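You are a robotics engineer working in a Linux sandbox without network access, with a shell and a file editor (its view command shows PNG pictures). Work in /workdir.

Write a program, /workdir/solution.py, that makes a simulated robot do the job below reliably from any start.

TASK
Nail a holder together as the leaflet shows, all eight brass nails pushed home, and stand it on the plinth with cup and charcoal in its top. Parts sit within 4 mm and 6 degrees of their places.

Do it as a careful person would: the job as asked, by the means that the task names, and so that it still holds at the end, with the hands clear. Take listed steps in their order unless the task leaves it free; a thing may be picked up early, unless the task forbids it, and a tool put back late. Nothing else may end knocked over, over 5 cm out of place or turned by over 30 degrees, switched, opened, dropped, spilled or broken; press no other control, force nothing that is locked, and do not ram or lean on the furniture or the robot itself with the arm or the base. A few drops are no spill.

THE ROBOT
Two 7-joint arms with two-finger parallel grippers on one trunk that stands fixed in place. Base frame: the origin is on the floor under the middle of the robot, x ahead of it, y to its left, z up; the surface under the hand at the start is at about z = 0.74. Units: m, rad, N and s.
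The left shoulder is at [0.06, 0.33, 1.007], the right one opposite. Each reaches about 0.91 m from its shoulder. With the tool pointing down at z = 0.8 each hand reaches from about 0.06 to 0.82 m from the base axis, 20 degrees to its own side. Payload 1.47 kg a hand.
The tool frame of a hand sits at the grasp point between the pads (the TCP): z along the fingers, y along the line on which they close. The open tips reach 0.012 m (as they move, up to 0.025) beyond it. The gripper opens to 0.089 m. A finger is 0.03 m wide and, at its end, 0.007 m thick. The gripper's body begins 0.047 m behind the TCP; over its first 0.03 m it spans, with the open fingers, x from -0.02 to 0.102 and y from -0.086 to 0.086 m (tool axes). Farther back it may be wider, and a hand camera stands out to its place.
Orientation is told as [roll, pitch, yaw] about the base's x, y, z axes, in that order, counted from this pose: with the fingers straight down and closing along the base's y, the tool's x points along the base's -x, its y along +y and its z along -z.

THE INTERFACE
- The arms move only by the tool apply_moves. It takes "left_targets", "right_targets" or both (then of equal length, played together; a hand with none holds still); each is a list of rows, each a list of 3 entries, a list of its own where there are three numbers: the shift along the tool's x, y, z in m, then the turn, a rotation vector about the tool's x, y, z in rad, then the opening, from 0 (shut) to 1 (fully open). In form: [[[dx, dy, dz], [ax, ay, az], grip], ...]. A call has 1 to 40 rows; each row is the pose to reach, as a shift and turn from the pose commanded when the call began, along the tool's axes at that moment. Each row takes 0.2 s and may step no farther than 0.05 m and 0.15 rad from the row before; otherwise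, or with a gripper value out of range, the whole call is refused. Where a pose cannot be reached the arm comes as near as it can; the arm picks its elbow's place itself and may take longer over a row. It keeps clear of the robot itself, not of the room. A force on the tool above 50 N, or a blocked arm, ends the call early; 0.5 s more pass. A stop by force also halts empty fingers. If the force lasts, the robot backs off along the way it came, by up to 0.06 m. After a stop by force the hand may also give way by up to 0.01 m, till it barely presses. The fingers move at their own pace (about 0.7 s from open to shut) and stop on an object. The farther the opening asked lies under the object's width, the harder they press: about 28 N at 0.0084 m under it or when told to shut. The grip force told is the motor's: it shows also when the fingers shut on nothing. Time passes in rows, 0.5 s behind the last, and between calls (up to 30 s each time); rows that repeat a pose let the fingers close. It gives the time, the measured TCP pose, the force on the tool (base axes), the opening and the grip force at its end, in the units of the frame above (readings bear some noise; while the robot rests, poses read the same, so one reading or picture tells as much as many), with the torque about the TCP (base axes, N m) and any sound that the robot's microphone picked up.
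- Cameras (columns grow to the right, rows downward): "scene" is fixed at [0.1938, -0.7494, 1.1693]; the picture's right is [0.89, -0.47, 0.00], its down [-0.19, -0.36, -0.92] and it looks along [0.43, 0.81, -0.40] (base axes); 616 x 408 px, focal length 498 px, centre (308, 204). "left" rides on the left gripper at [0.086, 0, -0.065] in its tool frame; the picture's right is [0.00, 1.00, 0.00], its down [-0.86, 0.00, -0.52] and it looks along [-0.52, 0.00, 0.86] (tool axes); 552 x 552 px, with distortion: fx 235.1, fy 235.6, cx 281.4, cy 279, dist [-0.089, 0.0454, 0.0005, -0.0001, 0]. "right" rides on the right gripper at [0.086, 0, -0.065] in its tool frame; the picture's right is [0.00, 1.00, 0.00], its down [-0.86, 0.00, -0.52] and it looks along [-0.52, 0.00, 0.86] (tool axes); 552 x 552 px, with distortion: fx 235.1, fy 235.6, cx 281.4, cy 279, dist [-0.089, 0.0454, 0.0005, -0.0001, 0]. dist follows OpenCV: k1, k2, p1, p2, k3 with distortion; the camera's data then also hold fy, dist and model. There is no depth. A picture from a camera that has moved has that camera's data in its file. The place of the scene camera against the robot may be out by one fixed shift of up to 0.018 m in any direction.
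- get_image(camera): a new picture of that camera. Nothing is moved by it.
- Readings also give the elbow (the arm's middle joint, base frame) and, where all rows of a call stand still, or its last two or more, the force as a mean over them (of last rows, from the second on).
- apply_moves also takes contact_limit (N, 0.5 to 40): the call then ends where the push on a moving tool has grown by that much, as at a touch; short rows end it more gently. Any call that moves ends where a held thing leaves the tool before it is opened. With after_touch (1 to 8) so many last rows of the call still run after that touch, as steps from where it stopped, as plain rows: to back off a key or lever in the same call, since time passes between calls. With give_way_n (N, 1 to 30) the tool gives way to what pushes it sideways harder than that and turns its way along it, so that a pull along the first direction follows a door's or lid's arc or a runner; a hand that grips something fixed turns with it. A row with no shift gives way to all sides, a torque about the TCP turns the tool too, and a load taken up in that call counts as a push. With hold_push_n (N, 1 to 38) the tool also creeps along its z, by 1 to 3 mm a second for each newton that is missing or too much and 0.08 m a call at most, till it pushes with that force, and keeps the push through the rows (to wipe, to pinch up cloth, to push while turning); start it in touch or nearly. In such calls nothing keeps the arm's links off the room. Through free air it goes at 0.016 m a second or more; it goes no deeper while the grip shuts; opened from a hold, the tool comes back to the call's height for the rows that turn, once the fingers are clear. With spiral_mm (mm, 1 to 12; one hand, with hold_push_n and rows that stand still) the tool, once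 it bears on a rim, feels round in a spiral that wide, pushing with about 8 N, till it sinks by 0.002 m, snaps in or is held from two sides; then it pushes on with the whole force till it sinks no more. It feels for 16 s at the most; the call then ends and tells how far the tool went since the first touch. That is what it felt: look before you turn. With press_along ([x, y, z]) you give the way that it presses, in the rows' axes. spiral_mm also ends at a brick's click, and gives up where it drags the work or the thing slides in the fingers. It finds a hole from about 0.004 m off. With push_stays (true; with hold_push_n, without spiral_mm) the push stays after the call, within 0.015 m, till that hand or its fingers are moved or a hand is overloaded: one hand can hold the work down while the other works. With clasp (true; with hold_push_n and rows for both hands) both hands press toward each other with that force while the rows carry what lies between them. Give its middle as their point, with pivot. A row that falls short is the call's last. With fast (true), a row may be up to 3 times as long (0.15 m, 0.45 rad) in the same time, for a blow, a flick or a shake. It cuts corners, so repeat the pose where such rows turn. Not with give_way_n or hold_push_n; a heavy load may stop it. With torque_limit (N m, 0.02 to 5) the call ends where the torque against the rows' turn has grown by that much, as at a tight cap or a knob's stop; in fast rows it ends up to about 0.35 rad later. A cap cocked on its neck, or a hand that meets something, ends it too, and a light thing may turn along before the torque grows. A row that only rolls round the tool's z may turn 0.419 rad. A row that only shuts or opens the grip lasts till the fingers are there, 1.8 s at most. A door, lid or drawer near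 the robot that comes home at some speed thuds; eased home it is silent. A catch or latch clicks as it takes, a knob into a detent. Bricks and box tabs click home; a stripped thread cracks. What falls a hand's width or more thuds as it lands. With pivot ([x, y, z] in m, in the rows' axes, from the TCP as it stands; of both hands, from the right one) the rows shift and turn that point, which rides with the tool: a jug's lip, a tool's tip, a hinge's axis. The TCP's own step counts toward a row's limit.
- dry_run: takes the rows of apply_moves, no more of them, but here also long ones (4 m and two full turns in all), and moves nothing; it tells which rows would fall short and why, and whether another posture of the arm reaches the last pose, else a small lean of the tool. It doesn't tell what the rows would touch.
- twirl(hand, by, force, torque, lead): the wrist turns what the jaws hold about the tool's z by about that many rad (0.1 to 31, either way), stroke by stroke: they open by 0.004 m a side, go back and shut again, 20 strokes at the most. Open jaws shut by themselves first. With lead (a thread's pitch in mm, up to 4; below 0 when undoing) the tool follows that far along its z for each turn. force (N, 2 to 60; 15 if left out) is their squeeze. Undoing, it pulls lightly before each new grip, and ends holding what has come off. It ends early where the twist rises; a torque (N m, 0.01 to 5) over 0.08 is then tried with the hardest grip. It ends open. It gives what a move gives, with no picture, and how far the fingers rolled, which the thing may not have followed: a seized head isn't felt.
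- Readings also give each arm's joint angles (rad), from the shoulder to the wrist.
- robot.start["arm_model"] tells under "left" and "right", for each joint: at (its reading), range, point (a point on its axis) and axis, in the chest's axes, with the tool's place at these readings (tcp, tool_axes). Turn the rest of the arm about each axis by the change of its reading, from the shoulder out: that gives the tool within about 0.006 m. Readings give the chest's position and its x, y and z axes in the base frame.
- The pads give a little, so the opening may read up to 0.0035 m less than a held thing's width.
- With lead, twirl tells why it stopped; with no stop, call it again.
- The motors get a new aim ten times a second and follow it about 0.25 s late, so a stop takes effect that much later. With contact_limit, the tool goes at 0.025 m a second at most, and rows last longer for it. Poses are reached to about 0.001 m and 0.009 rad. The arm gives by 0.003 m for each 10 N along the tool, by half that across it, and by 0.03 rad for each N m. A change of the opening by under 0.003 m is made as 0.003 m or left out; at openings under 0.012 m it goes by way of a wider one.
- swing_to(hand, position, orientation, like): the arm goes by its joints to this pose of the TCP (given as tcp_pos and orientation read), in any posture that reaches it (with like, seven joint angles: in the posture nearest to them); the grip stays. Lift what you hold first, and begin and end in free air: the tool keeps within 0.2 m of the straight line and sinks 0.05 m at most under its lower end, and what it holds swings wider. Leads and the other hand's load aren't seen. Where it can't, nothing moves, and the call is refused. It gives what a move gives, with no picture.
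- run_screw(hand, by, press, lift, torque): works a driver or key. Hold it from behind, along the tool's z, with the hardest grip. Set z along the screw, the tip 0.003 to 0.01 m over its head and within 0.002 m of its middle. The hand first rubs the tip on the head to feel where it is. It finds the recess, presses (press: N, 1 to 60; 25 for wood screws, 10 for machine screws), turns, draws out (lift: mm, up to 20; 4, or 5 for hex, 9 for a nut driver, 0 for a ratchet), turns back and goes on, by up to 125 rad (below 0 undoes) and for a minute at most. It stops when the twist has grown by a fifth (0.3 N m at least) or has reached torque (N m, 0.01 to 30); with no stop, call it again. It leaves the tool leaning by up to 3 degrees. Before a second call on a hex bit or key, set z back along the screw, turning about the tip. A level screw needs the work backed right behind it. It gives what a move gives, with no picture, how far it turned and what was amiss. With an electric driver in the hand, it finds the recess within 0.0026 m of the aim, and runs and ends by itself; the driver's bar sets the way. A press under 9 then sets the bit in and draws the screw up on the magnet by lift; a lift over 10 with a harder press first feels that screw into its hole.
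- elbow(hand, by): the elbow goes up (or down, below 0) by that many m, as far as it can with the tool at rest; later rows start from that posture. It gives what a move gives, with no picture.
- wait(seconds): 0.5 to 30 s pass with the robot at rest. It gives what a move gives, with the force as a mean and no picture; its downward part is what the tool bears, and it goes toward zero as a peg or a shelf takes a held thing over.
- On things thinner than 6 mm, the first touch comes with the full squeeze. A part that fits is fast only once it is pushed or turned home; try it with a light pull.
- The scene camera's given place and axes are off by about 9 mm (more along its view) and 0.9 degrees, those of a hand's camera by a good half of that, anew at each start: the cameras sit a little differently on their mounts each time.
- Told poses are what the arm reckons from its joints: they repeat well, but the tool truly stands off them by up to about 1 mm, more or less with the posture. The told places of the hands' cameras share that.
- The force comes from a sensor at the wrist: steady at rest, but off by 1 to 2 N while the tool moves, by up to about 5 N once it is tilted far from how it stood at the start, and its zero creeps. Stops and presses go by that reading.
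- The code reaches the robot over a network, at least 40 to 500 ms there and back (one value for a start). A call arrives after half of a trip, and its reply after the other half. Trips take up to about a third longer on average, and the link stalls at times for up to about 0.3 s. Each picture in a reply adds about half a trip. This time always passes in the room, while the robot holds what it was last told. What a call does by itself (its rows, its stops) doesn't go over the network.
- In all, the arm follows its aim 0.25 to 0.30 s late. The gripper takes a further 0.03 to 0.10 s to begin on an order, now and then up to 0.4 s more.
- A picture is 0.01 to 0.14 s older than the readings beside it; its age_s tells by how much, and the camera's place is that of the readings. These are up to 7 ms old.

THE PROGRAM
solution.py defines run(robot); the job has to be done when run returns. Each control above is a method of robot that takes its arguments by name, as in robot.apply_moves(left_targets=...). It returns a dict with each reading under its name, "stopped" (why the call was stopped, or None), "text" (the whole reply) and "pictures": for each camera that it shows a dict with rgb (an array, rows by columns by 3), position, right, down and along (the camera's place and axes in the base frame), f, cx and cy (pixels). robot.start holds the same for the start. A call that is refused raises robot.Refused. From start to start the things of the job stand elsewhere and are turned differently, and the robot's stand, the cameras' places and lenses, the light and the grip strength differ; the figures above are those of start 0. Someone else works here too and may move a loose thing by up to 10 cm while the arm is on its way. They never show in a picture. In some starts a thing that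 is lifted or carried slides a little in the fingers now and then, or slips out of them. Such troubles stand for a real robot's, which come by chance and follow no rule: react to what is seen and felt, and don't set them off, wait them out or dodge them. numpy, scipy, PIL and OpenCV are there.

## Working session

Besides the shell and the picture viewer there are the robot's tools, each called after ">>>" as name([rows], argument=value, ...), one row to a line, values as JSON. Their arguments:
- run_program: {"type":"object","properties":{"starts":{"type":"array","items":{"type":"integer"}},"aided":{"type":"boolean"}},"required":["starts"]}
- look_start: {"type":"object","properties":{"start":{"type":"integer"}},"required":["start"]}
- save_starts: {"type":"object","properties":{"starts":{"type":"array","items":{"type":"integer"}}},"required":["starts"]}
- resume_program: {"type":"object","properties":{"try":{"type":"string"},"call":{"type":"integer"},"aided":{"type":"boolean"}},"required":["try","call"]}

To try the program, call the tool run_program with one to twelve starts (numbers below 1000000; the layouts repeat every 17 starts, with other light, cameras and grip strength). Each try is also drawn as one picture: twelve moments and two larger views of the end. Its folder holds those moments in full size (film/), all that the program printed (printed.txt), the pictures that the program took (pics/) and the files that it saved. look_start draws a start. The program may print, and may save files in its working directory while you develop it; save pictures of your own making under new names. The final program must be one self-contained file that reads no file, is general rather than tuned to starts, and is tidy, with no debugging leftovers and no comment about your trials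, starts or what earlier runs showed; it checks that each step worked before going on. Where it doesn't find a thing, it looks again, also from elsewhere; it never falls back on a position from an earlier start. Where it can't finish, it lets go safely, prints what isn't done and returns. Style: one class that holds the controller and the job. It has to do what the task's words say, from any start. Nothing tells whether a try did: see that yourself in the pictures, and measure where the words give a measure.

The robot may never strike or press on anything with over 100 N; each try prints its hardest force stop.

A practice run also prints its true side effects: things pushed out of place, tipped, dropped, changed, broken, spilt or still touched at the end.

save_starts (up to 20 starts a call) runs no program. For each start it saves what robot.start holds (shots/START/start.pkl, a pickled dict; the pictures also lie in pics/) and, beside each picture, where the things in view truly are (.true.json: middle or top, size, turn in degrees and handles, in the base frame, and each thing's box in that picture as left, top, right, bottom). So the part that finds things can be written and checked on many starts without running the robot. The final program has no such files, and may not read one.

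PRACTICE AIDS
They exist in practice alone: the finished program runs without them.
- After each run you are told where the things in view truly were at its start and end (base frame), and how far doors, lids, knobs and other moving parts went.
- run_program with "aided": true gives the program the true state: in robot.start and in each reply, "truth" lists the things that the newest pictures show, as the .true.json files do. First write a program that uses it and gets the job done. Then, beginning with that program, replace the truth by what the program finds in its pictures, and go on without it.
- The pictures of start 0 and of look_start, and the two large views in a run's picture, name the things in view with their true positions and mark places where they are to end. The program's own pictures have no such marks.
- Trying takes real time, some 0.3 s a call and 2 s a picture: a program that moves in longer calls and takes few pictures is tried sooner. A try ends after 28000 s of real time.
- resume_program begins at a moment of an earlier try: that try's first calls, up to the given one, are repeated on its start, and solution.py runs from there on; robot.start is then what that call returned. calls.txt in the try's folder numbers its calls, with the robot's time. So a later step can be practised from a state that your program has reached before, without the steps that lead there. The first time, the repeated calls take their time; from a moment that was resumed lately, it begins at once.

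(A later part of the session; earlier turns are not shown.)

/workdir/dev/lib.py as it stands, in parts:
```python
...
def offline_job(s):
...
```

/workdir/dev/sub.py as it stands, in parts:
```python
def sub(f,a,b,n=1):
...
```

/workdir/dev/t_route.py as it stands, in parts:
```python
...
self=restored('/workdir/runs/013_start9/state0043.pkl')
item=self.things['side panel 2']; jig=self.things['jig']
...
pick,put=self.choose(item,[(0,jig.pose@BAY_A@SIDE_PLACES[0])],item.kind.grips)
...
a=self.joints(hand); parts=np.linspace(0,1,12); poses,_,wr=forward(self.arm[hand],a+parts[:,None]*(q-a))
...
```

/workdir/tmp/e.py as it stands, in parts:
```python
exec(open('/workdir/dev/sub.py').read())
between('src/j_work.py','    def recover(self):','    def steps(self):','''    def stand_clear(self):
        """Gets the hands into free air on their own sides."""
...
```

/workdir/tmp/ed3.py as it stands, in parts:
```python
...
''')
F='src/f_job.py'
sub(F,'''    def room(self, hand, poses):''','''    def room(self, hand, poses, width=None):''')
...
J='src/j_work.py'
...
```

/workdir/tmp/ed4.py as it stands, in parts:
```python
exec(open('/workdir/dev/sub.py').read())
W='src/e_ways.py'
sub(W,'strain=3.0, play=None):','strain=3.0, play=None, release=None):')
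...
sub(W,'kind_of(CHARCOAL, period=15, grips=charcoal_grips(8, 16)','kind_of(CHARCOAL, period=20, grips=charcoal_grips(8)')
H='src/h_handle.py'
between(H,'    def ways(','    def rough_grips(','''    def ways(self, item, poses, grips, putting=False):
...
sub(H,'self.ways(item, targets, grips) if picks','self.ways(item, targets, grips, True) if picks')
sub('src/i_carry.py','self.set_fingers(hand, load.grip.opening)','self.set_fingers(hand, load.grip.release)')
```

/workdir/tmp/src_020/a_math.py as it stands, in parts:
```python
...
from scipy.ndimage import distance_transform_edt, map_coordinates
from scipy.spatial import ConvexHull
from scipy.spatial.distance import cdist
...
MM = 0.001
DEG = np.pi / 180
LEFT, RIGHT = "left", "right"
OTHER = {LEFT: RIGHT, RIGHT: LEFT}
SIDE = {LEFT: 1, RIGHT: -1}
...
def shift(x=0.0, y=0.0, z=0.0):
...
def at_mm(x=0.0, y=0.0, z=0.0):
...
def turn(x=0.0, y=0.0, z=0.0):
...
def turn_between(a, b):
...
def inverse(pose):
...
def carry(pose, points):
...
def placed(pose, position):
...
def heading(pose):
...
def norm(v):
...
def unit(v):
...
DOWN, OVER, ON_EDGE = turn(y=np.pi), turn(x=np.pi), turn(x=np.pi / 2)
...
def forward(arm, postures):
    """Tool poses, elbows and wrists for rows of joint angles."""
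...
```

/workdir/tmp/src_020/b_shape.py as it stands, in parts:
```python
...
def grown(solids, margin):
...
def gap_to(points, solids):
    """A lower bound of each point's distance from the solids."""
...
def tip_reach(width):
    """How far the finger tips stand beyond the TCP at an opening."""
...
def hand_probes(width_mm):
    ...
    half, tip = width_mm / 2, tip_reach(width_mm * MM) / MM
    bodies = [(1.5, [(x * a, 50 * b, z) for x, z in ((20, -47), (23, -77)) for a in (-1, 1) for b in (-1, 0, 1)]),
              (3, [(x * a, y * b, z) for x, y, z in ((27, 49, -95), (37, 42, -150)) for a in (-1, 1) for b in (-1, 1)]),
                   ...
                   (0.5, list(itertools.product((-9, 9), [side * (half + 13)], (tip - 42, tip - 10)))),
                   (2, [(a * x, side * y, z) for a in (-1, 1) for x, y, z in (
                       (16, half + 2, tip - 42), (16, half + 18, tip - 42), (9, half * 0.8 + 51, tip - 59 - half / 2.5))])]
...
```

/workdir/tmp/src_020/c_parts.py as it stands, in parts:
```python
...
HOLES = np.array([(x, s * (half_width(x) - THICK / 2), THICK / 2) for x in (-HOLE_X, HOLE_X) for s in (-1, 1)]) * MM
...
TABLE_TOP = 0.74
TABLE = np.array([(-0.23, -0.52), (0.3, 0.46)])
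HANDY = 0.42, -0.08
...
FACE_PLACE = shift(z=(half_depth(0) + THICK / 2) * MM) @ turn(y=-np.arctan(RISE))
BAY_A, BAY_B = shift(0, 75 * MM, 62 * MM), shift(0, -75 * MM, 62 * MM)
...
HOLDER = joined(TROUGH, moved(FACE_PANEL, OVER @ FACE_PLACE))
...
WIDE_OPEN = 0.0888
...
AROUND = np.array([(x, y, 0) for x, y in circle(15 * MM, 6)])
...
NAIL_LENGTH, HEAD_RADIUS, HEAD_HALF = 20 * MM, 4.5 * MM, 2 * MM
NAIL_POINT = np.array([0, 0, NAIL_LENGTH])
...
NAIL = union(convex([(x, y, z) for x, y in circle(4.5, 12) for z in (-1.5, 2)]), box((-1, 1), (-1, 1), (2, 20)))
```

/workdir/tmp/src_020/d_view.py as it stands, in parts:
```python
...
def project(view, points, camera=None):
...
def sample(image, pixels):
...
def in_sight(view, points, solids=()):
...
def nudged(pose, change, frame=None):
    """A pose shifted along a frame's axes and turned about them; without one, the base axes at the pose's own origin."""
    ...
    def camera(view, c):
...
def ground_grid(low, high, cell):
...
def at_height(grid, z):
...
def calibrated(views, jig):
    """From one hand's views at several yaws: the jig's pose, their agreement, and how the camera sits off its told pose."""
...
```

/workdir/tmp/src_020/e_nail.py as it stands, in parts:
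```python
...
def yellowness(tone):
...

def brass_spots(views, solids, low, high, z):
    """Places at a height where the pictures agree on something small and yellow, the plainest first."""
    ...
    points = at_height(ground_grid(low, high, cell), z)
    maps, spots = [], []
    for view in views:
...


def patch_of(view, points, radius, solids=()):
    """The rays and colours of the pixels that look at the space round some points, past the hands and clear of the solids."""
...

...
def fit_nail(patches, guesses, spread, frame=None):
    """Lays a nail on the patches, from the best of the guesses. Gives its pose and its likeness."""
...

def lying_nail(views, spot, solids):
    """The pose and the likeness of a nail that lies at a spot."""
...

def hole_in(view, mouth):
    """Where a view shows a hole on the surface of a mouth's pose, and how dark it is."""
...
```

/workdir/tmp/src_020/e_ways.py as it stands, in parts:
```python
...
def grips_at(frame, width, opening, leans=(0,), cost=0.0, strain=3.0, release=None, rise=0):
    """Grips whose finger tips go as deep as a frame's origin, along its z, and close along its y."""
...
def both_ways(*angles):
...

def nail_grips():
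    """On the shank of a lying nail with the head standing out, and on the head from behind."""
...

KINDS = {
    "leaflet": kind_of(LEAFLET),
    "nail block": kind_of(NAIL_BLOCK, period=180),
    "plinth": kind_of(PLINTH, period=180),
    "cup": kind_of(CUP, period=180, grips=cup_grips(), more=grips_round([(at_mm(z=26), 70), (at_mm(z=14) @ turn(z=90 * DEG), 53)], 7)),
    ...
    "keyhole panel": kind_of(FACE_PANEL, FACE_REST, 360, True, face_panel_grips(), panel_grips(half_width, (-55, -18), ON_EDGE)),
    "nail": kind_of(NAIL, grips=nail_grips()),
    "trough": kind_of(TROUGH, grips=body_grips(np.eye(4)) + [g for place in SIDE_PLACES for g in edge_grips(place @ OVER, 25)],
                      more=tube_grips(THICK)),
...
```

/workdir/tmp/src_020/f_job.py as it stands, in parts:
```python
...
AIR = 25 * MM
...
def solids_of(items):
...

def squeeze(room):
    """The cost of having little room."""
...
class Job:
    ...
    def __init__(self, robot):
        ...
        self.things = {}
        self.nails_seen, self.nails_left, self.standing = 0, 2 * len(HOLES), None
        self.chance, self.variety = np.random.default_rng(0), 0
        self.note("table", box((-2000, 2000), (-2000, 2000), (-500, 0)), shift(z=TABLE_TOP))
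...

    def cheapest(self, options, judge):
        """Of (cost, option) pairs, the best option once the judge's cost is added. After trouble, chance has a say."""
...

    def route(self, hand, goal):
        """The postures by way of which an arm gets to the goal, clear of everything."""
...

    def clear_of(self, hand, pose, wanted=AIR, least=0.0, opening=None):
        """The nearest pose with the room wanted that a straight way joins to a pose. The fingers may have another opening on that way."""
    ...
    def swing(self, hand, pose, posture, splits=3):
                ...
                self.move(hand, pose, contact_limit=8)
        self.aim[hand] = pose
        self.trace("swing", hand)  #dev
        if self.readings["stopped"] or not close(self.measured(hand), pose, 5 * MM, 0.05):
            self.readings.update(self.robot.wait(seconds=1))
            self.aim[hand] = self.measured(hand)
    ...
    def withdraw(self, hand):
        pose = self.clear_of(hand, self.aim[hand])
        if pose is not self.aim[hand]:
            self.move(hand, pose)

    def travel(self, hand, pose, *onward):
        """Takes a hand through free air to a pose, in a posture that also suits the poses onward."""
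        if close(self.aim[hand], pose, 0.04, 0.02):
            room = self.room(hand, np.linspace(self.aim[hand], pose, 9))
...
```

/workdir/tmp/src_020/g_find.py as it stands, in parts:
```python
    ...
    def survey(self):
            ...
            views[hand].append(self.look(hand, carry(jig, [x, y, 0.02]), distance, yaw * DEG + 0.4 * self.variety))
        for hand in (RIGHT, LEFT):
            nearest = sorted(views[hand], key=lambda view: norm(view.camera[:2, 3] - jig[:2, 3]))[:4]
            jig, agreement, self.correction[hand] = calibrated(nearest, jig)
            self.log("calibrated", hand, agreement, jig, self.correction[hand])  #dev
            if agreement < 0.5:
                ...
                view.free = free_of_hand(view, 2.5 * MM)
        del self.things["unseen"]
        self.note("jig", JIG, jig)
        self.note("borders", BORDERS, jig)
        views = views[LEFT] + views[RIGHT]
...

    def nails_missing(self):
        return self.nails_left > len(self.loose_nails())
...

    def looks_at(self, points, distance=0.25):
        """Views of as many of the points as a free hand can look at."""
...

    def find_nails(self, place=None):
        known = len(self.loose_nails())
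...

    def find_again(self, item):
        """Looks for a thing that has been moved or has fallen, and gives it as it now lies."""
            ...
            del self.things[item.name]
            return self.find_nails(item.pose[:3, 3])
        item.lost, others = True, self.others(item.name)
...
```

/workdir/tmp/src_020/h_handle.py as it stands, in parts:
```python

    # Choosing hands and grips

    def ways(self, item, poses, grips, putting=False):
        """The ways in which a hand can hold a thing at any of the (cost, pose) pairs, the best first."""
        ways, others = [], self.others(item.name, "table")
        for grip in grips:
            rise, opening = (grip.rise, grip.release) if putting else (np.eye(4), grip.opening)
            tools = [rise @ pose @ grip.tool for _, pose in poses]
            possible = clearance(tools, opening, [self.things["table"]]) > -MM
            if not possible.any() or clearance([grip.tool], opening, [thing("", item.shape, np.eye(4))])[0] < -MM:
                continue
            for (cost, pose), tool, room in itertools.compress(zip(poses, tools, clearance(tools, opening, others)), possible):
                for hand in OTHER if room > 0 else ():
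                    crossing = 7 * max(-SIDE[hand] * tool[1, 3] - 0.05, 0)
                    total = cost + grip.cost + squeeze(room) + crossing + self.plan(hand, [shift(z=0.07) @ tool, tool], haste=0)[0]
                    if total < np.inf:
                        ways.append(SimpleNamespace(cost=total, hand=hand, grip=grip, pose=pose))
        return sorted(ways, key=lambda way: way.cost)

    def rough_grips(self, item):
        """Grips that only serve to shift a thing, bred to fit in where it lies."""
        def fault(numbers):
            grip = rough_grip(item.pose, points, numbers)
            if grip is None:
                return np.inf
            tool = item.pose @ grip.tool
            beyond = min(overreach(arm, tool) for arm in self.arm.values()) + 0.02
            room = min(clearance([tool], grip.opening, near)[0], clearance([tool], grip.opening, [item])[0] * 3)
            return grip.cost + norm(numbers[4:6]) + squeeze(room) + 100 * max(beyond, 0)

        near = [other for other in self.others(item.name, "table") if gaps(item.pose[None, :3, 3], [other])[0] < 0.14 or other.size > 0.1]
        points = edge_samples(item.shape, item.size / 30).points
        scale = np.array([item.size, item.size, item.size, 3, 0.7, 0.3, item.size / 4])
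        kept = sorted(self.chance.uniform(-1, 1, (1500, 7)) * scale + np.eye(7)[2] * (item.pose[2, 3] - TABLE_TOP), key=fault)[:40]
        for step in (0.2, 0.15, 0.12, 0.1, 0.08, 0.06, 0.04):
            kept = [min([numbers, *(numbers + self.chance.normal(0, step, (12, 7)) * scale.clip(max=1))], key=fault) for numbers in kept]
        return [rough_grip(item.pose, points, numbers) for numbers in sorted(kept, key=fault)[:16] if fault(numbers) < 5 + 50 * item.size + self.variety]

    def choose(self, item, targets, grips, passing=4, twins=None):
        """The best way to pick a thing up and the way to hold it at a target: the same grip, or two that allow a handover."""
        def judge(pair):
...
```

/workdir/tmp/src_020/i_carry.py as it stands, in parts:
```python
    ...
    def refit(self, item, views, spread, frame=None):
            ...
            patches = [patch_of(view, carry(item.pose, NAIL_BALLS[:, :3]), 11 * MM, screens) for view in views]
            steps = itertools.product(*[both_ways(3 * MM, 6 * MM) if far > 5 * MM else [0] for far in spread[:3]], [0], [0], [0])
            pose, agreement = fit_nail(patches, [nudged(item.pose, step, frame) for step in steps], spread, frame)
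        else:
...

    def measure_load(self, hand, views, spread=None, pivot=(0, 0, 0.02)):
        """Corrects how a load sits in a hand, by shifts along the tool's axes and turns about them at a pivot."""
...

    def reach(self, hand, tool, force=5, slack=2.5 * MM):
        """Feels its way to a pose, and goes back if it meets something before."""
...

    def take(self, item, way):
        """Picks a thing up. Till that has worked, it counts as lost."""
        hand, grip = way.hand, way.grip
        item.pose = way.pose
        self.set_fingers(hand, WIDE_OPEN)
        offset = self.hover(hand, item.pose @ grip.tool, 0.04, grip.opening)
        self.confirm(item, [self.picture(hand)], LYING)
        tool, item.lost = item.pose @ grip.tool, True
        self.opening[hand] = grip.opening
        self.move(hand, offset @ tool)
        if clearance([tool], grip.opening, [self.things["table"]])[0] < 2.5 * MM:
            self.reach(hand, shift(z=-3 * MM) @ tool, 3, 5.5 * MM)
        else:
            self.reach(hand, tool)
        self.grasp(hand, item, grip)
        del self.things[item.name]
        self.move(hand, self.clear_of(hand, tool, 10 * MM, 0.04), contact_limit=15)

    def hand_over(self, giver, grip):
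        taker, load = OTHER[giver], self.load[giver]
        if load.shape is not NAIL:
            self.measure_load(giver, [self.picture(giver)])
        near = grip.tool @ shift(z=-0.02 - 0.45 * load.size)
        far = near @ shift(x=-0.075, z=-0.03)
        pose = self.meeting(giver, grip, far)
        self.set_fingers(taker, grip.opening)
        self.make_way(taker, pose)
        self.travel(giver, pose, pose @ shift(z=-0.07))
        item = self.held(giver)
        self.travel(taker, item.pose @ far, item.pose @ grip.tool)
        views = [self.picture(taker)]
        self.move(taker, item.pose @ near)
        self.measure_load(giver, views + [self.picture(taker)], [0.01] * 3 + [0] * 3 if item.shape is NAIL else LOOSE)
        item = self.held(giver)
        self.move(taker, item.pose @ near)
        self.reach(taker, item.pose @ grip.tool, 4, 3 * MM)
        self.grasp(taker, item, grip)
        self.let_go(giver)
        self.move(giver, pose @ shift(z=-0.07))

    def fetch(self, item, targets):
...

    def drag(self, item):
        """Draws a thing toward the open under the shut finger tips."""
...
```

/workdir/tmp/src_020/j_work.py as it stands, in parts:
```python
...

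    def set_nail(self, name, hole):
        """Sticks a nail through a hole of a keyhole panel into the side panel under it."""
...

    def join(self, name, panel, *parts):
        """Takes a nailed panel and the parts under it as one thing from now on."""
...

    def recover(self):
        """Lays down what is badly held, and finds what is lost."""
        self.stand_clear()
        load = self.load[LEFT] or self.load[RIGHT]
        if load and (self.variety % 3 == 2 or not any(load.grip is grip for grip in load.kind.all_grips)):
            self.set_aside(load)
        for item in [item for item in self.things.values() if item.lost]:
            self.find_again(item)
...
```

View /workdir/tmp/m.png

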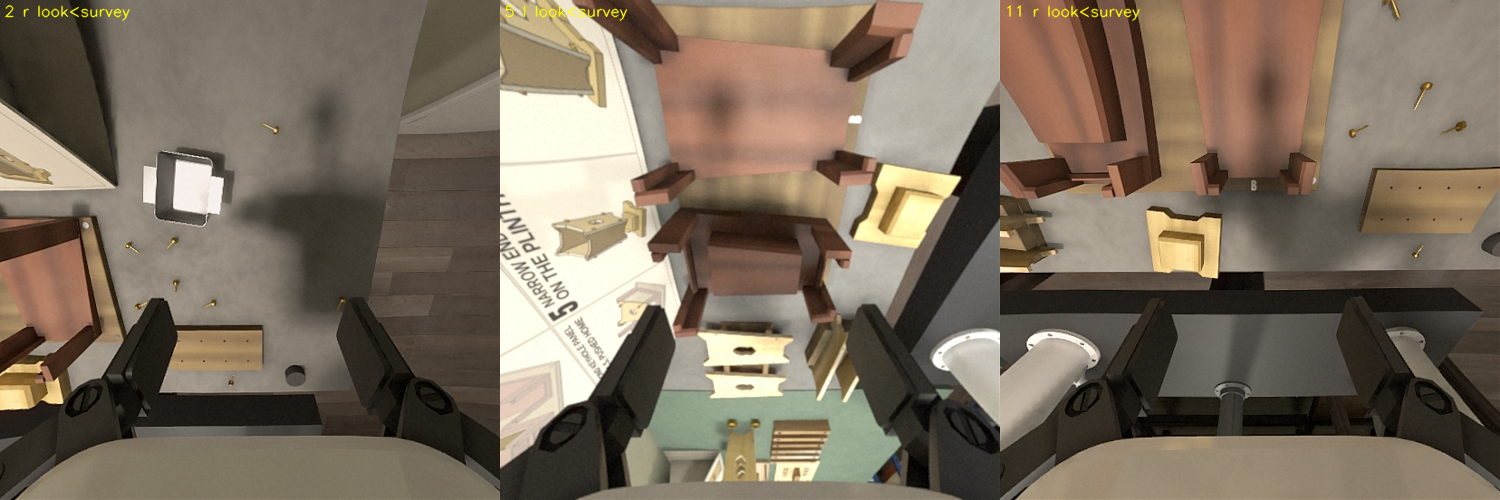

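```bash
cd /workdir && cat dev/sub.py && cat > tmp/ed1.py <<'EOF'
exec(open('/workdir/dev/sub.py').read())
between('src/e_ways.py','def nail_grips():','KINDS = {','''def shank_grips():
    """On the shank of a nail that lies level, with the head standing out."""
    return [grip for roll in np.array(both_ways(5)) * DEG for grip in
            grips_at(turn(z=roll) @ at_mm(3.7 - 11 * abs(roll), 0, 22.5) @ turn(y=90 * DEG), 2, 8, cost=8 * abs(roll))]


def head_grips():
    """On a nail's head from behind."""
    return [grip for lean in both_ways(8, 16, 24) for grip in
            grips_at(turn(z=90 * DEG) @ at_mm(z=4.5 + 11 * abs(np.sin(lean * DEG))), 9, 16, [lean], strain=6)]


def point_grips():
    """On a nail's shank from its point, with the leading corner of the fingers."""
    return [grip for lean in np.array(both_ways(20, 40)) * DEG for grip in
            grips_at(at_mm(z=12) @ DOWN @ turn(y=lean) @ at_mm(9 * np.sign(lean), 0, 3 - 2 * abs(lean)), 2, 14, cost=1)]


def rim_grips():
    """From above on the head of a lying nail, with the leading corner of the fingers, which may close in any direction."""
    grips = []
    for skew, lean in itertools.product(np.arange(-180, 180, 15) * DEG, np.array((0, 6, 12, 20, 30)) * DEG):
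        point = 20 * np.sin(skew) * min(1, 0.3 / max(np.cos(skew), 0.1))
        low, high = min(point, -4.7), max(point, 4.7)
        frame = turn(z=90 * DEG) @ turn(x=skew) @ turn(y=90 * DEG + lean) @ at_mm(11.5, (low + high) / 2, 3.2)
        for grip in grips_at(frame, 9, high - low + 6, cost=2 + 3 * lean + 4 * abs(np.sin(skew))):
            grip.width, grip.play = 15 * MM, 8 * MM
            grips.append(grip)
    return grips


def kind_of(shape, rest=np.eye(4), period=360, flips=False, grips=(), more=(), first=(), between=()):
    """A kind of thing: how it rests, after how many degrees it looks the same, and whether it does so when turned over.

    It has its usual grips and more for when these won't do. Others only serve to pick it up or to pass it on.
    """
    twins = [turn(z=yaw * DEG) @ side for yaw in range(0, 180, period) for side in (np.eye(4), OVER)[:1 + flips]]
    return SimpleNamespace(shape=shape, rest=rest, yaws=np.arange(0, period, 4) * DEG, twins=twins, grips=grips,
                           last=[*grips, *more], between=between, all_grips=[*grips, *more, *between, *first])


''')
sub('src/e_ways.py','''    "nail": kind_of(NAIL, grips=nail_grips()),
''','''    "nail": kind_of(NAIL, period=90, grips=head_grips() + shank_grips(), first=rim_grips(), between=point_grips()),
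    "fallen nail": kind_of(NAIL, period=15, grips=head_grips(), first=rim_grips(), between=point_grips()),
''')
open('src/h_handle.py','w').write('''
    # Choosing hands and grips

    def ways(self, item, poses, grips, putting=False, hands=(LEFT, RIGHT)):
        """The ways in which a hand can hold a thing at any of the (cost, pose) pairs, the best first."""
        ways, others = [], self.others(item.name, "table")
        for grip in grips:
            rise, opening = (grip.rise, grip.release) if putting else (np.eye(4), grip.opening)
            tools = np.array([rise @ pose @ grip.tool for _, pose in poses])
            possible = clearance(tools, opening, [self.things["table"]]) > -MM
            if not possible.any() or clearance([grip.tool], opening, [thing("", item.shape, np.eye(4))])[0] < -MM:
                continue
            for (cost, pose), tool, room in zip(itertools.compress(poses, possible), tools[possible], clearance(tools[possible], opening, others)):
                for hand in hands if room > 0 else ():
                    crossing = 7 * max(-SIDE[hand] * tool[1, 3] - 0.05, 0) + 30 * max(0.36 - norm(tool[:2, 3] - self.arm[OTHER[hand]].point[0, :2]), 0)
                    effort = self.plan(hand, [shift(z=0.07) @ tool, tool], haste=0.1 * (self.load[hand] is item))[0]
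                    if effort < np.inf:
                        ways.append(SimpleNamespace(cost=cost + grip.cost + squeeze(room) + crossing + effort, hand=hand, grip=grip, pose=pose))
        return sorted(ways, key=lambda way: way.cost)

    def picks(self, item, grips):
        """The ways to pick a thing up, or the way in which it is held."""
        holds = [SimpleNamespace(cost=0, hand=hand, grip=item.grip) for hand in OTHER if self.load[hand] is item]
        return holds or self.ways(item, [(0, item.pose @ twin) for twin in item.kind.twins], grips)

    def choose(self, item, targets):
        """The best ways to hold a thing one after the other, from picking it up to having it at a target."""
        for first, between, last in ((item.kind.grips, [], item.kind.grips), (item.kind.all_grips, item.kind.between, item.kind.last)):
            chains = [[pick] for pick in self.picks(item, first)]
            chains += [[pick, SimpleNamespace(cost=grip.cost, hand=OTHER[pick.hand], grip=grip)]
                       for pick, in chains for grip in between if can_pass(pick.grip, grip)]
            puts = {(put.hand, id(put.grip)): put for put in self.ways(item, targets, last if chains else [], True)[::-1]}
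            chains = [chain + [put] for chain in chains for put in puts.values() if put.hand != chain[-1].hand or put.grip is chain[-1].grip]
            best = self.cheapest([(sum(way.cost for way in chain) + 4 * sum(a.hand != b.hand for a, b in zip(chain, chain[1:])), chain) for chain in chains],
                                 lambda chain: 0 if chain[-2].hand == chain[-1].hand or can_pass(chain[-2].grip, chain[-1].grip) else np.inf)
            if best:
                return best
        return None

    def best_target(self, hand, targets):
        """The one of the (cost, pose) targets that a hand can best bring its load to."""
        load = self.load[hand]
        ways = self.ways(load, targets, [load.grip], True, [hand])
        if not ways:
            raise Trouble(f"there is no room to put the {load.name}")
        return self.cheapest([(way.cost, way.pose) for way in ways])

    def open_spots(self, item, count):
        """(Cost, point) pairs on the table that are easy to reach, with room for a thing and away from the edge."""
        jig = self.things["jig"].pose
        grid = ground_grid(TABLE[0] + 0.05, TABLE[1] - 0.05, 0.01).reshape(-1, 2)
        points = carry(jig, at_height(grid, 0.005))
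        room = gaps(points, self.others(item.name, "table")) - min(item.size, 0.06)
        costs = (15 * norm(points[:, :2] - HANDY) + 150 * (0.04 - room).clip(0) + 30 * (TABLE[0, 0] + 0.11 - grid[:, 0]).clip(0)
                 + np.where(room > 0.015, 0, np.inf))
        spots = []
        while len(spots) < count and costs.min() < np.inf:
            spots.append((costs.min(), at_height(points[costs.argmin(), :2], TABLE_TOP)))
            costs[norm(points - spots[-1][1]) < 0.07] = np.inf
        return spots

    def meeting(self, giver, grip, first):
        """Where a hand best holds out its load for its partner to come by way of a first pose and take it with a grip."""
        taker, load = OTHER[giver], self.load[giver]
        relative = load.pose @ grip.tool
        upright = turn_between(unit(relative[:3, 2] - [0, 0, 1]) * SIDE[giver], [0, 1, 0]) @ shift(*-carry(relative, [0, 0, 0.02]))
        spots = self.open_spots(load, 5)
        spots += [(spots[0][0] + 8, (self.things["jig"].pose[0, 3] + x, 0, TABLE_TOP)) for x in (-0.14, -0.05)]
        options = []
        for (cost, spot), z, yaw, roll, pitch in itertools.product(spots, (0.06, 0.1, 0.15, 0.21, 0.28), both_ways(25), both_ways(25), range(0, 360, 30)):
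            pose = shift(*spot) @ shift(z=z) @ turn(z=yaw * DEG) @ turn(x=roll * DEG) @ turn(y=pitch * DEG) @ upright
            pointing = pose[:3, 2] + (pose @ relative)[:3, 2]
            options.append((cost / 2 + 12 * z + (abs(yaw) + abs(roll)) / 80 + norm(pointing) - pointing @ [0.4, 0, -0.9], pose))

        def judge(pose):
            taking = [pose @ load.pose @ first, pose @ relative]
            if clearance([pose], load.width, self.others(), load)[0] < 0.03 or clearance(taking, grip.opening, self.others()).min() < 0.03:
                return np.inf
            cost = self.plan(giver, [pose, pose @ shift(z=-0.07)], haste=0.04)[0]
            return cost + self.plan(taker, taking, haste=0.01)[0] - 1.5 if cost < np.inf else cost

        pose = self.cheapest(options, judge)
        if pose is None:
            raise Trouble(f"the hands can't meet to pass the {load.name}")
        return pose
''')
sub('src/f_job.py','def cheapest(self, options, judge):','def cheapest(self, options, judge=lambda option: 0):')
sub('src/f_job.py','''def squeeze(room):''','''def can_pass(first, second):
    """Whether two hands can have these grips on a thing at the same time."""
    return clearance([second.tool], second.opening, [hand_at(first.tool, first.opening)])[0] > MM


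def squeeze(room):''')
between('src/f_job.py','    def route(self, hand, goal):','    def clear_of(','''    def stop_between(self, hand, start, goal, scatter):
        """A posture, chosen by chance, that has the hand over the straight way from one posture to another."""
        arm, part = self.arm[hand], self.chance.uniform(-0.25, 1.25, 1).clip(0, 1)
        posture = start + part * (goal - start) + self.chance.normal(0, scatter, 7)
        first, last, pose = forward(arm, [start, goal, posture])[0]
        place = (first + part * (last - first))[:3, 3]
        offset = np.r_[unit(arm.point[0, :2] - place[:2]) * self.chance.normal(0.1, 0.2), self.chance.uniform(0, 0.6)] * (0.15 + scatter)
        found = self.plan(hand, [placed(pose, place + offset)], posture, 2)[1]
        return posture if found is None else found

    def hazard(self, hand, places):
        """What a way through places costs by the metre: with a load, more when it is high or not over the table."""
        beyond = self.things["jig"].pose[0, 3] + TABLE[0, 0] + 0.08 - places[..., 0] if self.load[hand] else 0 * places[..., 0]
        return 1 + 30 * beyond.clip(0) + 8 * bool(self.load[hand]) * (places[..., 2] - TABLE_TOP).clip(0)

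    def route(self, hand, goal):
        """The postures by way of which an arm best gets to the goal, clear of everything."""
        arm, stops = self.arm[hand], np.array([self.joints(hand), goal])
        needed = min(AIR, *self.room(hand, forward(arm, stops)[0])) - 6 * MM
        clear = functools.lru_cache(None)(lambda i, j: self.swing_is_clear(hand, needed, stops[i], stops[j]))
        if clear(0, 1) and (not self.load[hand] or norm(stops[1] - stops[0]) < 1.5):
            return []
        for scatter in (0.05, 0.25, 0.35, 0.45):
            more = np.array([self.stop_between(hand, *stops[:2], scatter) for _ in range(50)])
            poses = forward(arm, more)[0]
            stops = np.vstack([stops, more[(self.awkwardness(hand, more) < 12) & (self.room(hand, poses) > AIR) & (poses[:, 0, 3] > 0.25)]])
            swings = np.linspace(stops[:, None], stops[None], 5)
            places = forward(arm, swings.reshape(-1, 7))[0][:, :3, 3].reshape(swings.shape[:3] + (3,))
            costs = 0.1 + ((norm(np.diff(places, axis=0)) + 0.02 * norm(swings[1] - swings[0])) * self.hazard(hand, (places[1:] + places[:-1]) / 2)).sum(0)
            while (before := dijkstra(costs, indices=0, return_predecessors=True)[1])[1] >= 0:
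                path = [1]
                while path[0]:
                    path.insert(0, before[path[0]])
                blocked = [leg for leg in zip(path, path[1:]) if not clear(*leg)]
                if not blocked:
                    return stops[path[1:-1]]
                costs[tuple(np.transpose(blocked))] = np.inf
        raise Trouble(f"the {hand} arm finds no free way")

''')
sub('src/a_math.py','from scipy.spatial import ConvexHull','from scipy.sparse.csgraph import dijkstra\nfrom scipy.spatial import ConvexHull')
EOF
python3 tmp/ed1.py; cat dev/t_route.py; python3 --version
```

```text
def sub(f,a,b,n=1):
    f='/workdir/'+f; s=open(f).read(); assert a in s,(f,a); assert n==0 or s.count(a)==1,('many',f,a); open(f,'w').write(s.replace(a,b))

def between(f,a,b,new):
    s=open(f).read(); i=s.index(a); j=s.index(b,i) if b else len(s); open(f,'w').write(s[:i]+new+s[j:])
exec(open('/workdir/dev/lib.py').read())
self=restored('/workdir/runs/013_start9/state0043.pkl')
item=self.things['side panel 2']; jig=self.things['jig']
print('item',eul(item.pose@DOWN))
for w in self.ways(item,[(0,item.pose)],item.kind.grips)[:8]: print(w.hand,round(w.cost,2),eul(w.pose@w.grip.tool))
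pick,put=self.choose(item,[(0,jig.pose@BAY_A@SIDE_PLACES[0])],item.kind.grips)
hand=pick.hand; tool=pick.pose@pick.grip.tool; hover=self.above(hand,tool,0.04)
for h in OTHER: print(h,eul(self.aim[h]),self.joints(h))
c,q=self.plan(hand,[hover,tool]); print(eul(hover),q.round(2))
a=self.joints(hand); parts=np.linspace(0,1,12); poses,_,wr=forward(self.arm[hand],a+parts[:,None]*(q-a))
for p,r in zip(poses,self.room(hand,poses)): print(eul(p),round(r/MM))
Python 3.13.15
```

```bash
cd /workdir && cat > tmp/ed2.py <<'EOF'
exec(open('/workdir/dev/sub.py').read())
sub('src/f_job.py','''            while (before := dijkstra(costs, indices=0, return_predecessors=True)[1])[1] >= 0:
                path = [1]
                while path[0]:
''','''            for _ in range(200):
                path, before = [1], dijkstra(costs, indices=0, return_predecessors=True)[1]
                while path[0]:
''')
sub('src/f_job.py','costs[tuple(np.transpose(blocked))] = np.inf','costs[tuple(np.transpose(blocked))] += 1000')
sub('src/f_job.py','''        self.aim[hand] = pose
        self.trace("move", hand)  #dev
''','''        self.aim[hand] = pose
        self.snapped |= "snap" in self.readings["text"]
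        self.trace("move", hand)  #dev
''')
sub('src/f_job.py','''        self.nails_seen, self.nails_left, self.standing = 0, 2 * len(HOLES), None
''','''        self.nails_seen, self.nails_left = 0, 2 * len(HOLES)
        self.standing, self.snapped = None, False
''')
sub('src/f_job.py','''        if pose is not self.aim[hand]:
            self.move(hand, pose)

    def travel''','''        if pose is not self.aim[hand]:
            self.move(hand, pose, **{"contact_limit": 15} if self.room(hand, [self.aim[hand]])[0] < 5 * MM else {})

    def travel''')
sub('src/b_shape.py','bodies = [(1.5, [(x * a','bodies = [(3, [(x * a')
sub('src/b_shape.py','''                   (2, [(a * x, side * y, z) for a in (-1, 1) for x, y, z in (''','''                   (3, [(a * x, side * y, z) for a in (-1, 1) for x, y, z in (''')
sub('src/i_carry.py','''            steps = itertools.product(*[both_ways(3 * MM, 6 * MM) if far > 5 * MM else [0] for far in spread[:3]], [0], [0], [0])
''','''            steps = np.vstack([np.zeros(6), self.chance.normal(0, 0.35, (400, 6)) * spread])
''')
between('src/i_carry.py','    def measure_load(','    def reach(','''    def measure_load(self, hand, views, spread=None, frame=shift(z=0.02)):
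        """Corrects how a load sits in a hand, by shifts along and turns about the axes of a frame on the tool."""
        item, tool = self.held(hand), self.measured(hand)
        if not self.refit(item, views, spread or (PINCHED if self.width(hand) < 0.02 else SPANNED), tool @ frame):
            raise Trouble(f"the {item.name} isn't to be seen in the {hand} hand")
        self.load[hand].pose = inverse(tool) @ item.pose

''')
between('src/i_carry.py','    def take(','    def drag(','''    def take(self, item, way):
        """Picks a thing up. Till that has worked, it counts as lost."""
        hand, grip = way.hand, way.grip
        item.pose = way.pose
        self.set_fingers(hand, WIDE_OPEN)
        offset = self.hover(hand, item.pose @ grip.tool, 0.04, grip.opening)
        self.confirm(item, [self.picture(hand)], LYING)
        tool = item.pose @ grip.tool
        if clearance([tool], grip.opening, self.others(item.name, "table"))[0] < -MM:
            raise Trouble(f"the {item.name} lies otherwise than it seemed")
        self.opening[hand], item.lost = grip.opening, True
        self.move(hand, offset @ tool)
        if clearance([tool], grip.opening, self.others(item.name) if item.shape is NAIL else [self.things["table"]])[0] < 2.5 * MM:
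            self.reach(hand, shift(z=-3.5 * MM) @ tool, 3, 6 * MM)
        else:
            self.reach(hand, tool)
        self.grasp(hand, item, grip)
        del self.things[item.name]
        self.move(hand, self.clear_of(hand, tool, 10 * MM, 0.04), contact_limit=15)

    def hand_over(self, giver, grip):
        taker, load, spread, frame = OTHER[giver], self.load[giver], LOOSE, shift(z=0.02)
        if load.shape is NAIL:
            tilt = 0.6 if load.width > HEAD_RADIUS else 0
            spread, frame = [0.01, 0.01, 0.01, tilt, tilt, 0], load.pose
        else:
            self.measure_load(giver, [self.picture(giver)])
        near = grip.tool @ shift(z=-0.02 - 0.45 * load.size)
        far = near @ shift(x=-0.075, z=-0.03)
        pose = self.meeting(giver, grip, far)
        self.set_fingers(taker, grip.opening)
        self.make_way(taker, pose)
        self.travel(giver, pose, pose @ shift(z=-0.07))
        item = self.held(giver)
        self.travel(taker, item.pose @ far, item.pose @ grip.tool)
        views = [self.picture(taker)]
        self.move(taker, item.pose @ near)
        self.measure_load(giver, views + [self.picture(taker)], spread, frame)
        item = self.held(giver)
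        self.move(taker, item.pose @ near)
        self.reach(taker, item.pose @ grip.tool, 4, 3 * MM)
        self.grasp(taker, item, grip)
        self.let_go(giver)
        self.move(giver, pose @ shift(z=-0.07))

    def fetch(self, item, targets):
        """Gets a thing into a hand so that it can be brought to one of the (cost, pose) targets. Gives the hand and that pose."""
        for _ in range(6):
            chain = self.choose(item, targets)
            if chain:
                self.log("fetch", item.name, *[f"{way.hand} {way.cost:.1f} g{[g is way.grip for g in item.kind.all_grips].index(True)}" for way in chain])  #dev
                if not self.load[chain[0].hand]:
                    self.take(item, chain[0])
                for giver, taker in zip(chain, chain[1:]):
                    if giver.hand != taker.hand:
                        self.hand_over(giver.hand, taker.grip)
                return chain[-1].hand, self.best_target(chain[-1].hand, targets)
            if not self.ways(item, targets, item.kind.grips, True):
                break
            item = self.set_aside(item)
            item = self.find_again(item) if item.lost else item
        raise Trouble(f"there is no way to hold the {item.name}")

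    def set_aside(self, item):
        """Lays a thing on a free part of the table that is easy to reach. If it can't be gripped, it is dragged."""
        pick = self.cheapest([(way.cost, way) for way in self.picks(item, item.kind.all_grips)])
        if not pick:
            return self.drag(item)
        self.log("aside", item.name, pick.hand, pick.cost, [g is pick.grip for g in item.kind.all_grips].index(True))  #dev
        if not self.load[pick.hand]:
            self.take(item, pick)
        pose = self.held(pick.hand).pose
        level = placed(pose, (0, 0, 0.5 * MM - (item.shape.corners @ pose[2, :3]).min()))
        targets = [(cost, shift(*spot) @ turn(z=yaw * DEG) @ level) for cost, spot in self.open_spots(item, 5) for yaw in range(0, 360, 45)]
        tool = self.best_target(pick.hand, targets) @ inverse(self.load[pick.hand].pose)
        self.hover(pick.hand, tool, 0.03)
        item = self.set_down(pick.hand, tool, 25 * MM)
        item.lost = True
        return item

''')
sub('src/g_find.py','''        for hand in (RIGHT, LEFT):
            nearest = sorted(views[hand], key=lambda view: norm(view.camera[:2, 3] - jig[:2, 3]))[:4]
            jig, agreement, self.correction[hand] = calibrated(nearest, jig)
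''','''        jigs = []
        for hand in (RIGHT, LEFT):
            nearest = sorted(views[hand], key=lambda view: norm(view.camera[:2, 3] - jig[:2, 3]))[:4]
            jig, agreement, self.correction[hand] = calibrated(nearest, jig)
            jigs.append(jig)
''')
sub('src/g_find.py','''        del self.things["unseen"]
''','''        del self.things["unseen"]
        jig = shift(*np.mean(jigs, 0)[:3, 3]) @ turn(z=heading(np.mean(jigs, 0)))
''')
between('src/g_find.py','    def nails_missing(','    def looks_at(','''    def new_brass(self, views, low, high):
        """Where the views show brass between two corners that is neither a known nail nor in a nail hole."""
        jig, items = self.things["jig"].pose, [item for item in self.others("table") if item.shape is not NAIL]
        holes = np.vstack([carry(jig @ bay @ FACE_PLACE, HOLES) for bay in (BAY_A, BAY_B)])
        for plainness, spot in brass_spots(views, solids_of(items), low, high):
            if gaps(spot[None], self.loose_nails())[0] > 3 * MM and norm(holes - spot).min() > 8 * MM:
                yield plainness, spot, solids_of(items)

    def note_nail(self, kind, pose):
        self.nails_seen += 1
        return self.note(f"{kind} {self.nails_seen}", NAIL, pose)

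    def locate_nails(self, views, low, high):
        for plainness, spot, solids in self.new_brass(views, low, high):
            if len(self.loose_nails()) < self.nails_left and plainness > 0.09:
                pose, like = resting_nail(views, spot, solids, LYING_NAILS)
                self.log("nail", plainness, like, pose)  #dev
                if like * plainness > 0.085:
                    self.note_nail("nail", pose)

''')
between('src/g_find.py','    def find_nails(','    def find_again(','''    def find_nail(self, place=None):
        """Looks for one more nail, with a close look at everything that might be one."""
        for views, low, high in self.lookouts(place):
            for plainness, spot, solids in itertools.islice(self.new_brass(views, low, high), 3 + self.variety):
                near = self.looks_at(spot + 2.5 * AROUND[::2], 0.16)
                pose, like = max((resting_nail(near, spot, solids, rests) for rests in (LYING_NAILS, UPRIGHT_NAILS)), key=lambda fit: fit[1])
                self.log("fallen nail", plainness, spot / MM, like, pose)  #dev
                if like > 0.6:
                    return self.note_nail("fallen nail", pose)
        raise Trouble("a nail isn't to be seen")

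''')
sub('src/g_find.py','return self.find_nails(item.pose[:3, 3])','return self.find_nail(item.pose[:3, 3])')
between('src/e_nail.py','def brass_spots(','    maps, spots','''def surface(grid, solids):
    """The points of a grid, let down onto the table or onto the solids."""
    points = at_height(grid, TABLE_TOP)
    for planes in solids:
        roofs = planes[planes[:, 2] > 0.01]
        tops = np.dstack([grid, ((-grid @ roofs[:, :2].T - roofs[:, 3]) / roofs[:, 2]).min(-1)])
        higher = (gap_to(tops, [planes]) < 0.1 * MM) & (tops[..., 2] > points[..., 2])
        points[higher] = tops[higher]
    return points


def brass_spots(views, solids, low, high):
    """Places where the pictures agree on something small and yellow, the plainest first."""
    points = surface(ground_grid(low, high, 1.5 * MM), [planes for planes in solids if planes[:, 2].max() > 0.99]) + (0, 0, HEAD_RADIUS)
''')
between('src/e_nail.py','def lying_nail(','def hole_in(','''def resting_nail(views, spot, solids, rests):
    """The pose and the likeness of a nail that rests at a spot in about one of the given ways."""
    ground = (0, 0, -1, spot[2] - HEAD_RADIUS + 3 * MM)
    screens = [np.vstack([planes, ground]) for planes in grown(solids, 2 * MM) if gap_to(spot[None] - (0, 0, 6 * MM), [planes])[0] > 0]
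    patches = [patch_of(view, spot[None], 26 * MM, screens) for view in views if in_sight(view, spot[None], solids)[0]]
    return fit_nail(sorted(filter(None, patches), key=lambda patch: patch.blur)[:3], [shift(*spot) @ rest for rest in rests], [0.01, 0.01, 0, 0, 0, 0.5])


''')
open('src/c_parts.py','a').write('''LYING_NAILS = [turn(z=yaw * DEG) @ turn(y=90 * DEG) @ at_mm(z=-along) for yaw in range(0, 360, 12) for along in (0, 3, 8)]
UPRIGHT_NAILS = [at_mm(x, y, -2.5) for x in (-4, 0, 4) for y in (-4, 0, 4)]
''')
between('src/j_work.py','    def set_nail(','    def join(','''    def next_nail(self):
        """The nail in a hand, or else one that is easy to take. Those near bay B go first, as they are in the way later."""
        def judge(nail):
            return min([way.cost for way in self.picks(nail, nail.kind.grips)] + [10]) / 4

        bay = (self.things["jig"].pose @ BAY_B)[:3, 3]
        return (self.load[LEFT] or self.load[RIGHT]
                or self.cheapest([(10 * norm(nail.pose[:3, 3] - bay), nail) for nail in self.loose_nails()], judge) or self.find_nail())

    def reseat(self, hand):
        """Passes a nail that sits badly to the other hand, so that it can be taken anew."""
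        load = self.load[hand]
        self.hand_over(hand, self.cheapest([(grip.cost, grip) for grip in load.kind.between if can_pass(load.grip, grip)]))

    def set_nail(self, name, hole):
        """Sticks a nail through a hole of a keyhole panel into the side panel under it."""
        panel = self.things[name]
        mouth = panel.pose @ shift(*hole) @ OVER
        targets = [(abs(yaw) / 40, mouth @ turn(z=(side + yaw) * DEG) @ at_mm(z=-7)) for side in (-90, 90) for yaw in both_ways(15, 30)]
        hand, target = self.fetch(self.next_nail(), targets)
        load, mouth = self.load[hand], placed(target, mouth[:3, 3])
        inward = shift(*-7 * MM * np.sign(hole[1]) * panel.pose[:3, 1])

        def at(depth):
            return mouth @ shift(z=depth * MM - NAIL_LENGTH) @ inverse(load.pose)

        # A first look tells how the nail leans, a touch on the panel how far it stands out, a second look where the hole is.
        self.make_way(OTHER[hand], at(16))
        self.travel(hand, inward @ at(-10), at(16))
        self.measure_load(hand, [self.picture(hand)], [0.01, 0.002, 0, 0.5, 0, 0], shift(*load.pose[:3, 3]))
        if abs(load.pose[1, 2]) > 0.42 or self.room(hand, [at(9)])[0] < -MM or self.plan(hand, [at(-10), at(9)])[0] == np.inf:
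            self.reseat(hand)
            raise Trouble("a nail leans too much in the fingers")
        self.move(hand, inward @ at(-10))
        if self.move(hand, inward @ at(8), 18 * MM, 0.6 * MM, contact_limit=3):
            raise Trouble("a nail doesn't stand out of the fingers")
        touch = self.measured(hand)
        self.move(hand, inverse(inward) @ shift(z=8 * MM) @ self.aim[hand])
        view = self.picture(hand)
        self.confirm(panel, [view], SEATED)
        point, darkness = hole_in(view, placed(mouth, carry(panel.pose, hole)))
        self.log("hole", (point - carry(panel.pose, hole)) / MM, darkness)  #dev
        if darkness < 0.05:
            raise Trouble("a nail hole isn't to be seen")
        mouth = placed(mouth, point)
        load.pose = load.pose @ shift(z=-carry(inverse(mouth) @ touch @ load.pose, NAIL_POINT)[2])
        self.measure_load(hand, [view], [0.01, 0.002, 0, 0.03, 0, 0], shift(*carry(load.pose, NAIL_POINT)))
        self.log("in hand", load.pose, "nominal", inverse(load.grip.tool))  #dev

        # A lean toward the camera doesn't show, so it is felt for.
        seen, self.snapped = load.pose, False
        for lean in both_ways(4, 8, 12, 16):
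            load.pose = nudged(seen, (0, 0, 0, 0, lean * DEG, 0))
            self.move(hand, at(-3))
            if self.move(hand, at(5), 8 * MM, 0.7 * MM, contact_limit=3) or close(self.aim[hand], at(5), 2.5 * MM, 0.05):
                break
            self.move(hand, at(-3))
        else:
            self.reseat(hand)
            raise Trouble("a nail missed its hole")
        self.move(hand, at(19), 14 * MM, 0.8 * MM, contact_limit=16)
        self.log("pushed to", (inverse(mouth) @ self.held(hand).pose)[:3, 3] / MM + (0, 0, 20), self.force(hand), "lean", lean)  #dev
        self.let_go(hand)
        self.nails_left -= 1
        self.standing = hand, placed(turn_between(self.aim[hand][:3, 2], mouth[:3, 2]) @ self.aim[hand], point)
        self.move(hand, at(-8))

    def nail(self, name, hole):
        """Sets a nail and presses on it with the shut finger tips till it snaps home."""
        if not self.standing:
            self.set_nail(name, hole)
        hand, mouth = self.standing

        def at(height):
            return mouth @ shift(z=-height * MM - tip_reach(0))

        self.make_way(OTHER[hand], at(0))
        self.travel(hand, at(23), at(0))
        self.set_fingers(hand, 0)
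        self.move(hand, at(-22), 39 * MM, contact_limit=38)
        height = -(inverse(at(0)) @ self.measured(hand))[2, 3]
        self.log("pressed to", height / MM, self.force(hand), self.snapped)  #dev
        self.move(hand, at(30))
        if not self.snapped:
            self.set_fingers(hand, WIDE_OPEN)
            if not brass_at(self.picture(hand), carry(mouth, [0, 0, HEAD_HALF - max(height, 2 * HEAD_HALF)])):
                self.standing, self.nails_left = None, self.nails_left + 1
                raise Trouble("a nail has left its hole")
            if height > 2 * HEAD_HALF + 1.5 * MM or self.variety < 2:
                raise Trouble("a nail doesn't go home")
        self.standing = None

''')
sub('src/e_nail.py','def patch_of(','''def brass_at(view, point):
    """Whether a view is much yellower at a point than round it."""
    yellow = yellowness(view.tone)
    return np.median(sample(yellow, project(view, point + AROUND / 8))) > np.median(sample(yellow, project(view, point + AROUND))) + 0.05


def patch_of(''')
between('src/j_work.py','    def recover(','        for item in [item for item in self.things','''    def recover(self):
        """Lays down what keeps causing trouble in a hand, and finds what is lost."""
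        self.stand_clear()
        load = self.load[LEFT] or self.load[RIGHT]
        if load and self.variety % 3 == 0:
            self.set_aside(load)
''')
sub('src/f_job.py','if close(self.aim[hand], pose, 0.04, 0.02):','if close(self.aim[hand], pose, 0.04, 0.5):')
EOF
python3 tmp/ed2.py; cat > dev/t_nplan.py <<'EOF'
exec(open('dev/lib.py').read())
for s in map(int,sys.argv[1:]):
    self=offline_job(s); T=self.things; J=T['jig'].pose; out=[]; t=time.time()
    for bay in (BAY_A,BAY_B):
        self.note('holder',HOLDER,J@bay); o=[]
        for hole in HOLES:
            mouth=J@bay@FACE_PLACE@shift(*hole)@OVER
            targets = [(abs(yaw) / 40, mouth @ turn(z=(side + yaw) * DEG) @ at_mm(z=-7)) for side in (-90, 90) for yaw in both_ways(15, 30)]
            W=self.ways(T['nail 1'],targets,KINDS['fallen nail'].grips,True)
            o.append('/'.join('%.0f'%min([w.cost for w in W if w.hand==h]+[99]) for h in OTHER))
        out.append(' '.join(o))
    o=[]
    for n in self.loose_nails():
        c=self.choose(n,targets); o.append('%d:%.0f'%(len(c),c[0].cost) if c else 'aside%d'%len(self.picks(n,n.kind.all_grips)))
    print(s,' | '.join(out),'||',' '.join(o),'%.0fs'%(time.time()-t),flush=True)
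EOF
dev/T dev/t_nplan.py 0 1 2 3 4 5 6 7 8 -- 9 10 11 12 13 14 15 16;  dev/T dev/t_end.py 0 -- 1 | tail -3
```

```text
0 2/2 2/8 2/8 2/99 | 2/2 2/2 2/2 2/2 || 2:1 2:1 2:0 2:0 2:0 2:0 2:1 2:0 27s
1 2/7 2/99 2/99 2/99 | 2/2 2/2 2/2 2/7 || 2:0 2:0 aside0 aside0 2:1 aside0 2:1 2:0 22s
2 2/3 2/9 2/9 2/99 | 2/2 2/2 2/2 2/3 || 2:0 2:0 2:0 2:0 2:0 aside0 2:1 aside0 29s
3 2/2 2/8 2/99 2/99 | 2/2 2/2 6/2 2/6 || aside0 2:0 2:3 2:0 2:0 2:0 2:0 2:0 23s
4 2/2 2/2 2/2 2/2 | 2/2 2/2 2/2 2/2 || 2:0 2:0 2:0 aside0 2:0 2:0 2:0 2:0 36s
5 2/2 2/3 2/2 2/9 | 2/2 2/2 2/2 2/2 || 2:1 2:0 2:0 2:0 2:1 2:0 2:1 aside0 40s
6 2/2 2/3 2/2 2/2 | 2/2 2/2 2/2 2/2 || 2:1 2:4 2:1 2:1 2:1 2:3 2:0 2:1 39s
7 2/2 2/2 2/2 2/2 | 2/2 2/2 2/2 2/2 || 2:3 2:0 2:0 2:0 2:0 2:0 2:0 aside0 35s
8 2/99 2/99 2/99 2/99 | 2/2 2/3 2/7 2/99 || 2:0 2:0 2:1 2:0 2:2 aside0 aside0 2:1 22s
9 2/2 2/2 2/2 2/8 | 2/2 2/2 2/2 2/2 || 2:1 2:1 2:0 2:0 2:0 2:2 2:0 2:0 35s
10 2/2 2/2 2/2 2/8 | 2/2 2/2 6/2 2/2 || 2:0 2:0 2:0 2:0 2:0 aside0 2:0 2:0 27s
11 2/2 2/8 2/8 2/99 | 2/2 2/2 2/2 2/2 || 2:0 2:0 2:0 2:0 2:0 aside0 2:0 2:0 28s
12 2/99 2/99 6/99 6/99 | 2/7 2/99 99/99 7/99 || aside12 aside6 aside0 aside6 aside4 aside0 aside7 aside0 23s
13 2/99 2/99 2/99 2/99 | 2/2 2/3 2/7 2/99 || aside0 2:0 2:1 aside0 aside0 aside0 2:1 2:0 21s
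14 2/2 2/2 2/6 2/99 | 2/2 2/2 99/2 2/2 || 2:0 2:0 2:0 2:0 aside0 2:0 2:0 2:1 23s
15 2/2 2/7 2/99 2/99 | 2/2 2/2 6/2 2/6 || 2:0 2:0 aside0 2:0 2:0 2:0 2:1 2:0 22s
16 2/2 2/8 2/99 2/99 | 2/2 2/2 6/2 2/6 || 2:1 2:0 aside0 2:0 2:0 2:0 2:0 2:0 21s
    it=T[name]; W=self.ways(it,[(0,p) for p in tg],it.kind.grips,True); K=self.ways(it,[(0,it.pose@t) for t in it.kind.twins],it.kind.grips); C=self.choose(it,[(0,p) for p in tg],it.kind.grips)
                                                                                                                                                ~~~~~~~~~~~^^^^^^^^^^^^^^^^^^^^^^^^^^^^^^^^^^^^^^
TypeError: Job.choose() takes 3 positional arguments but 4 were given
```

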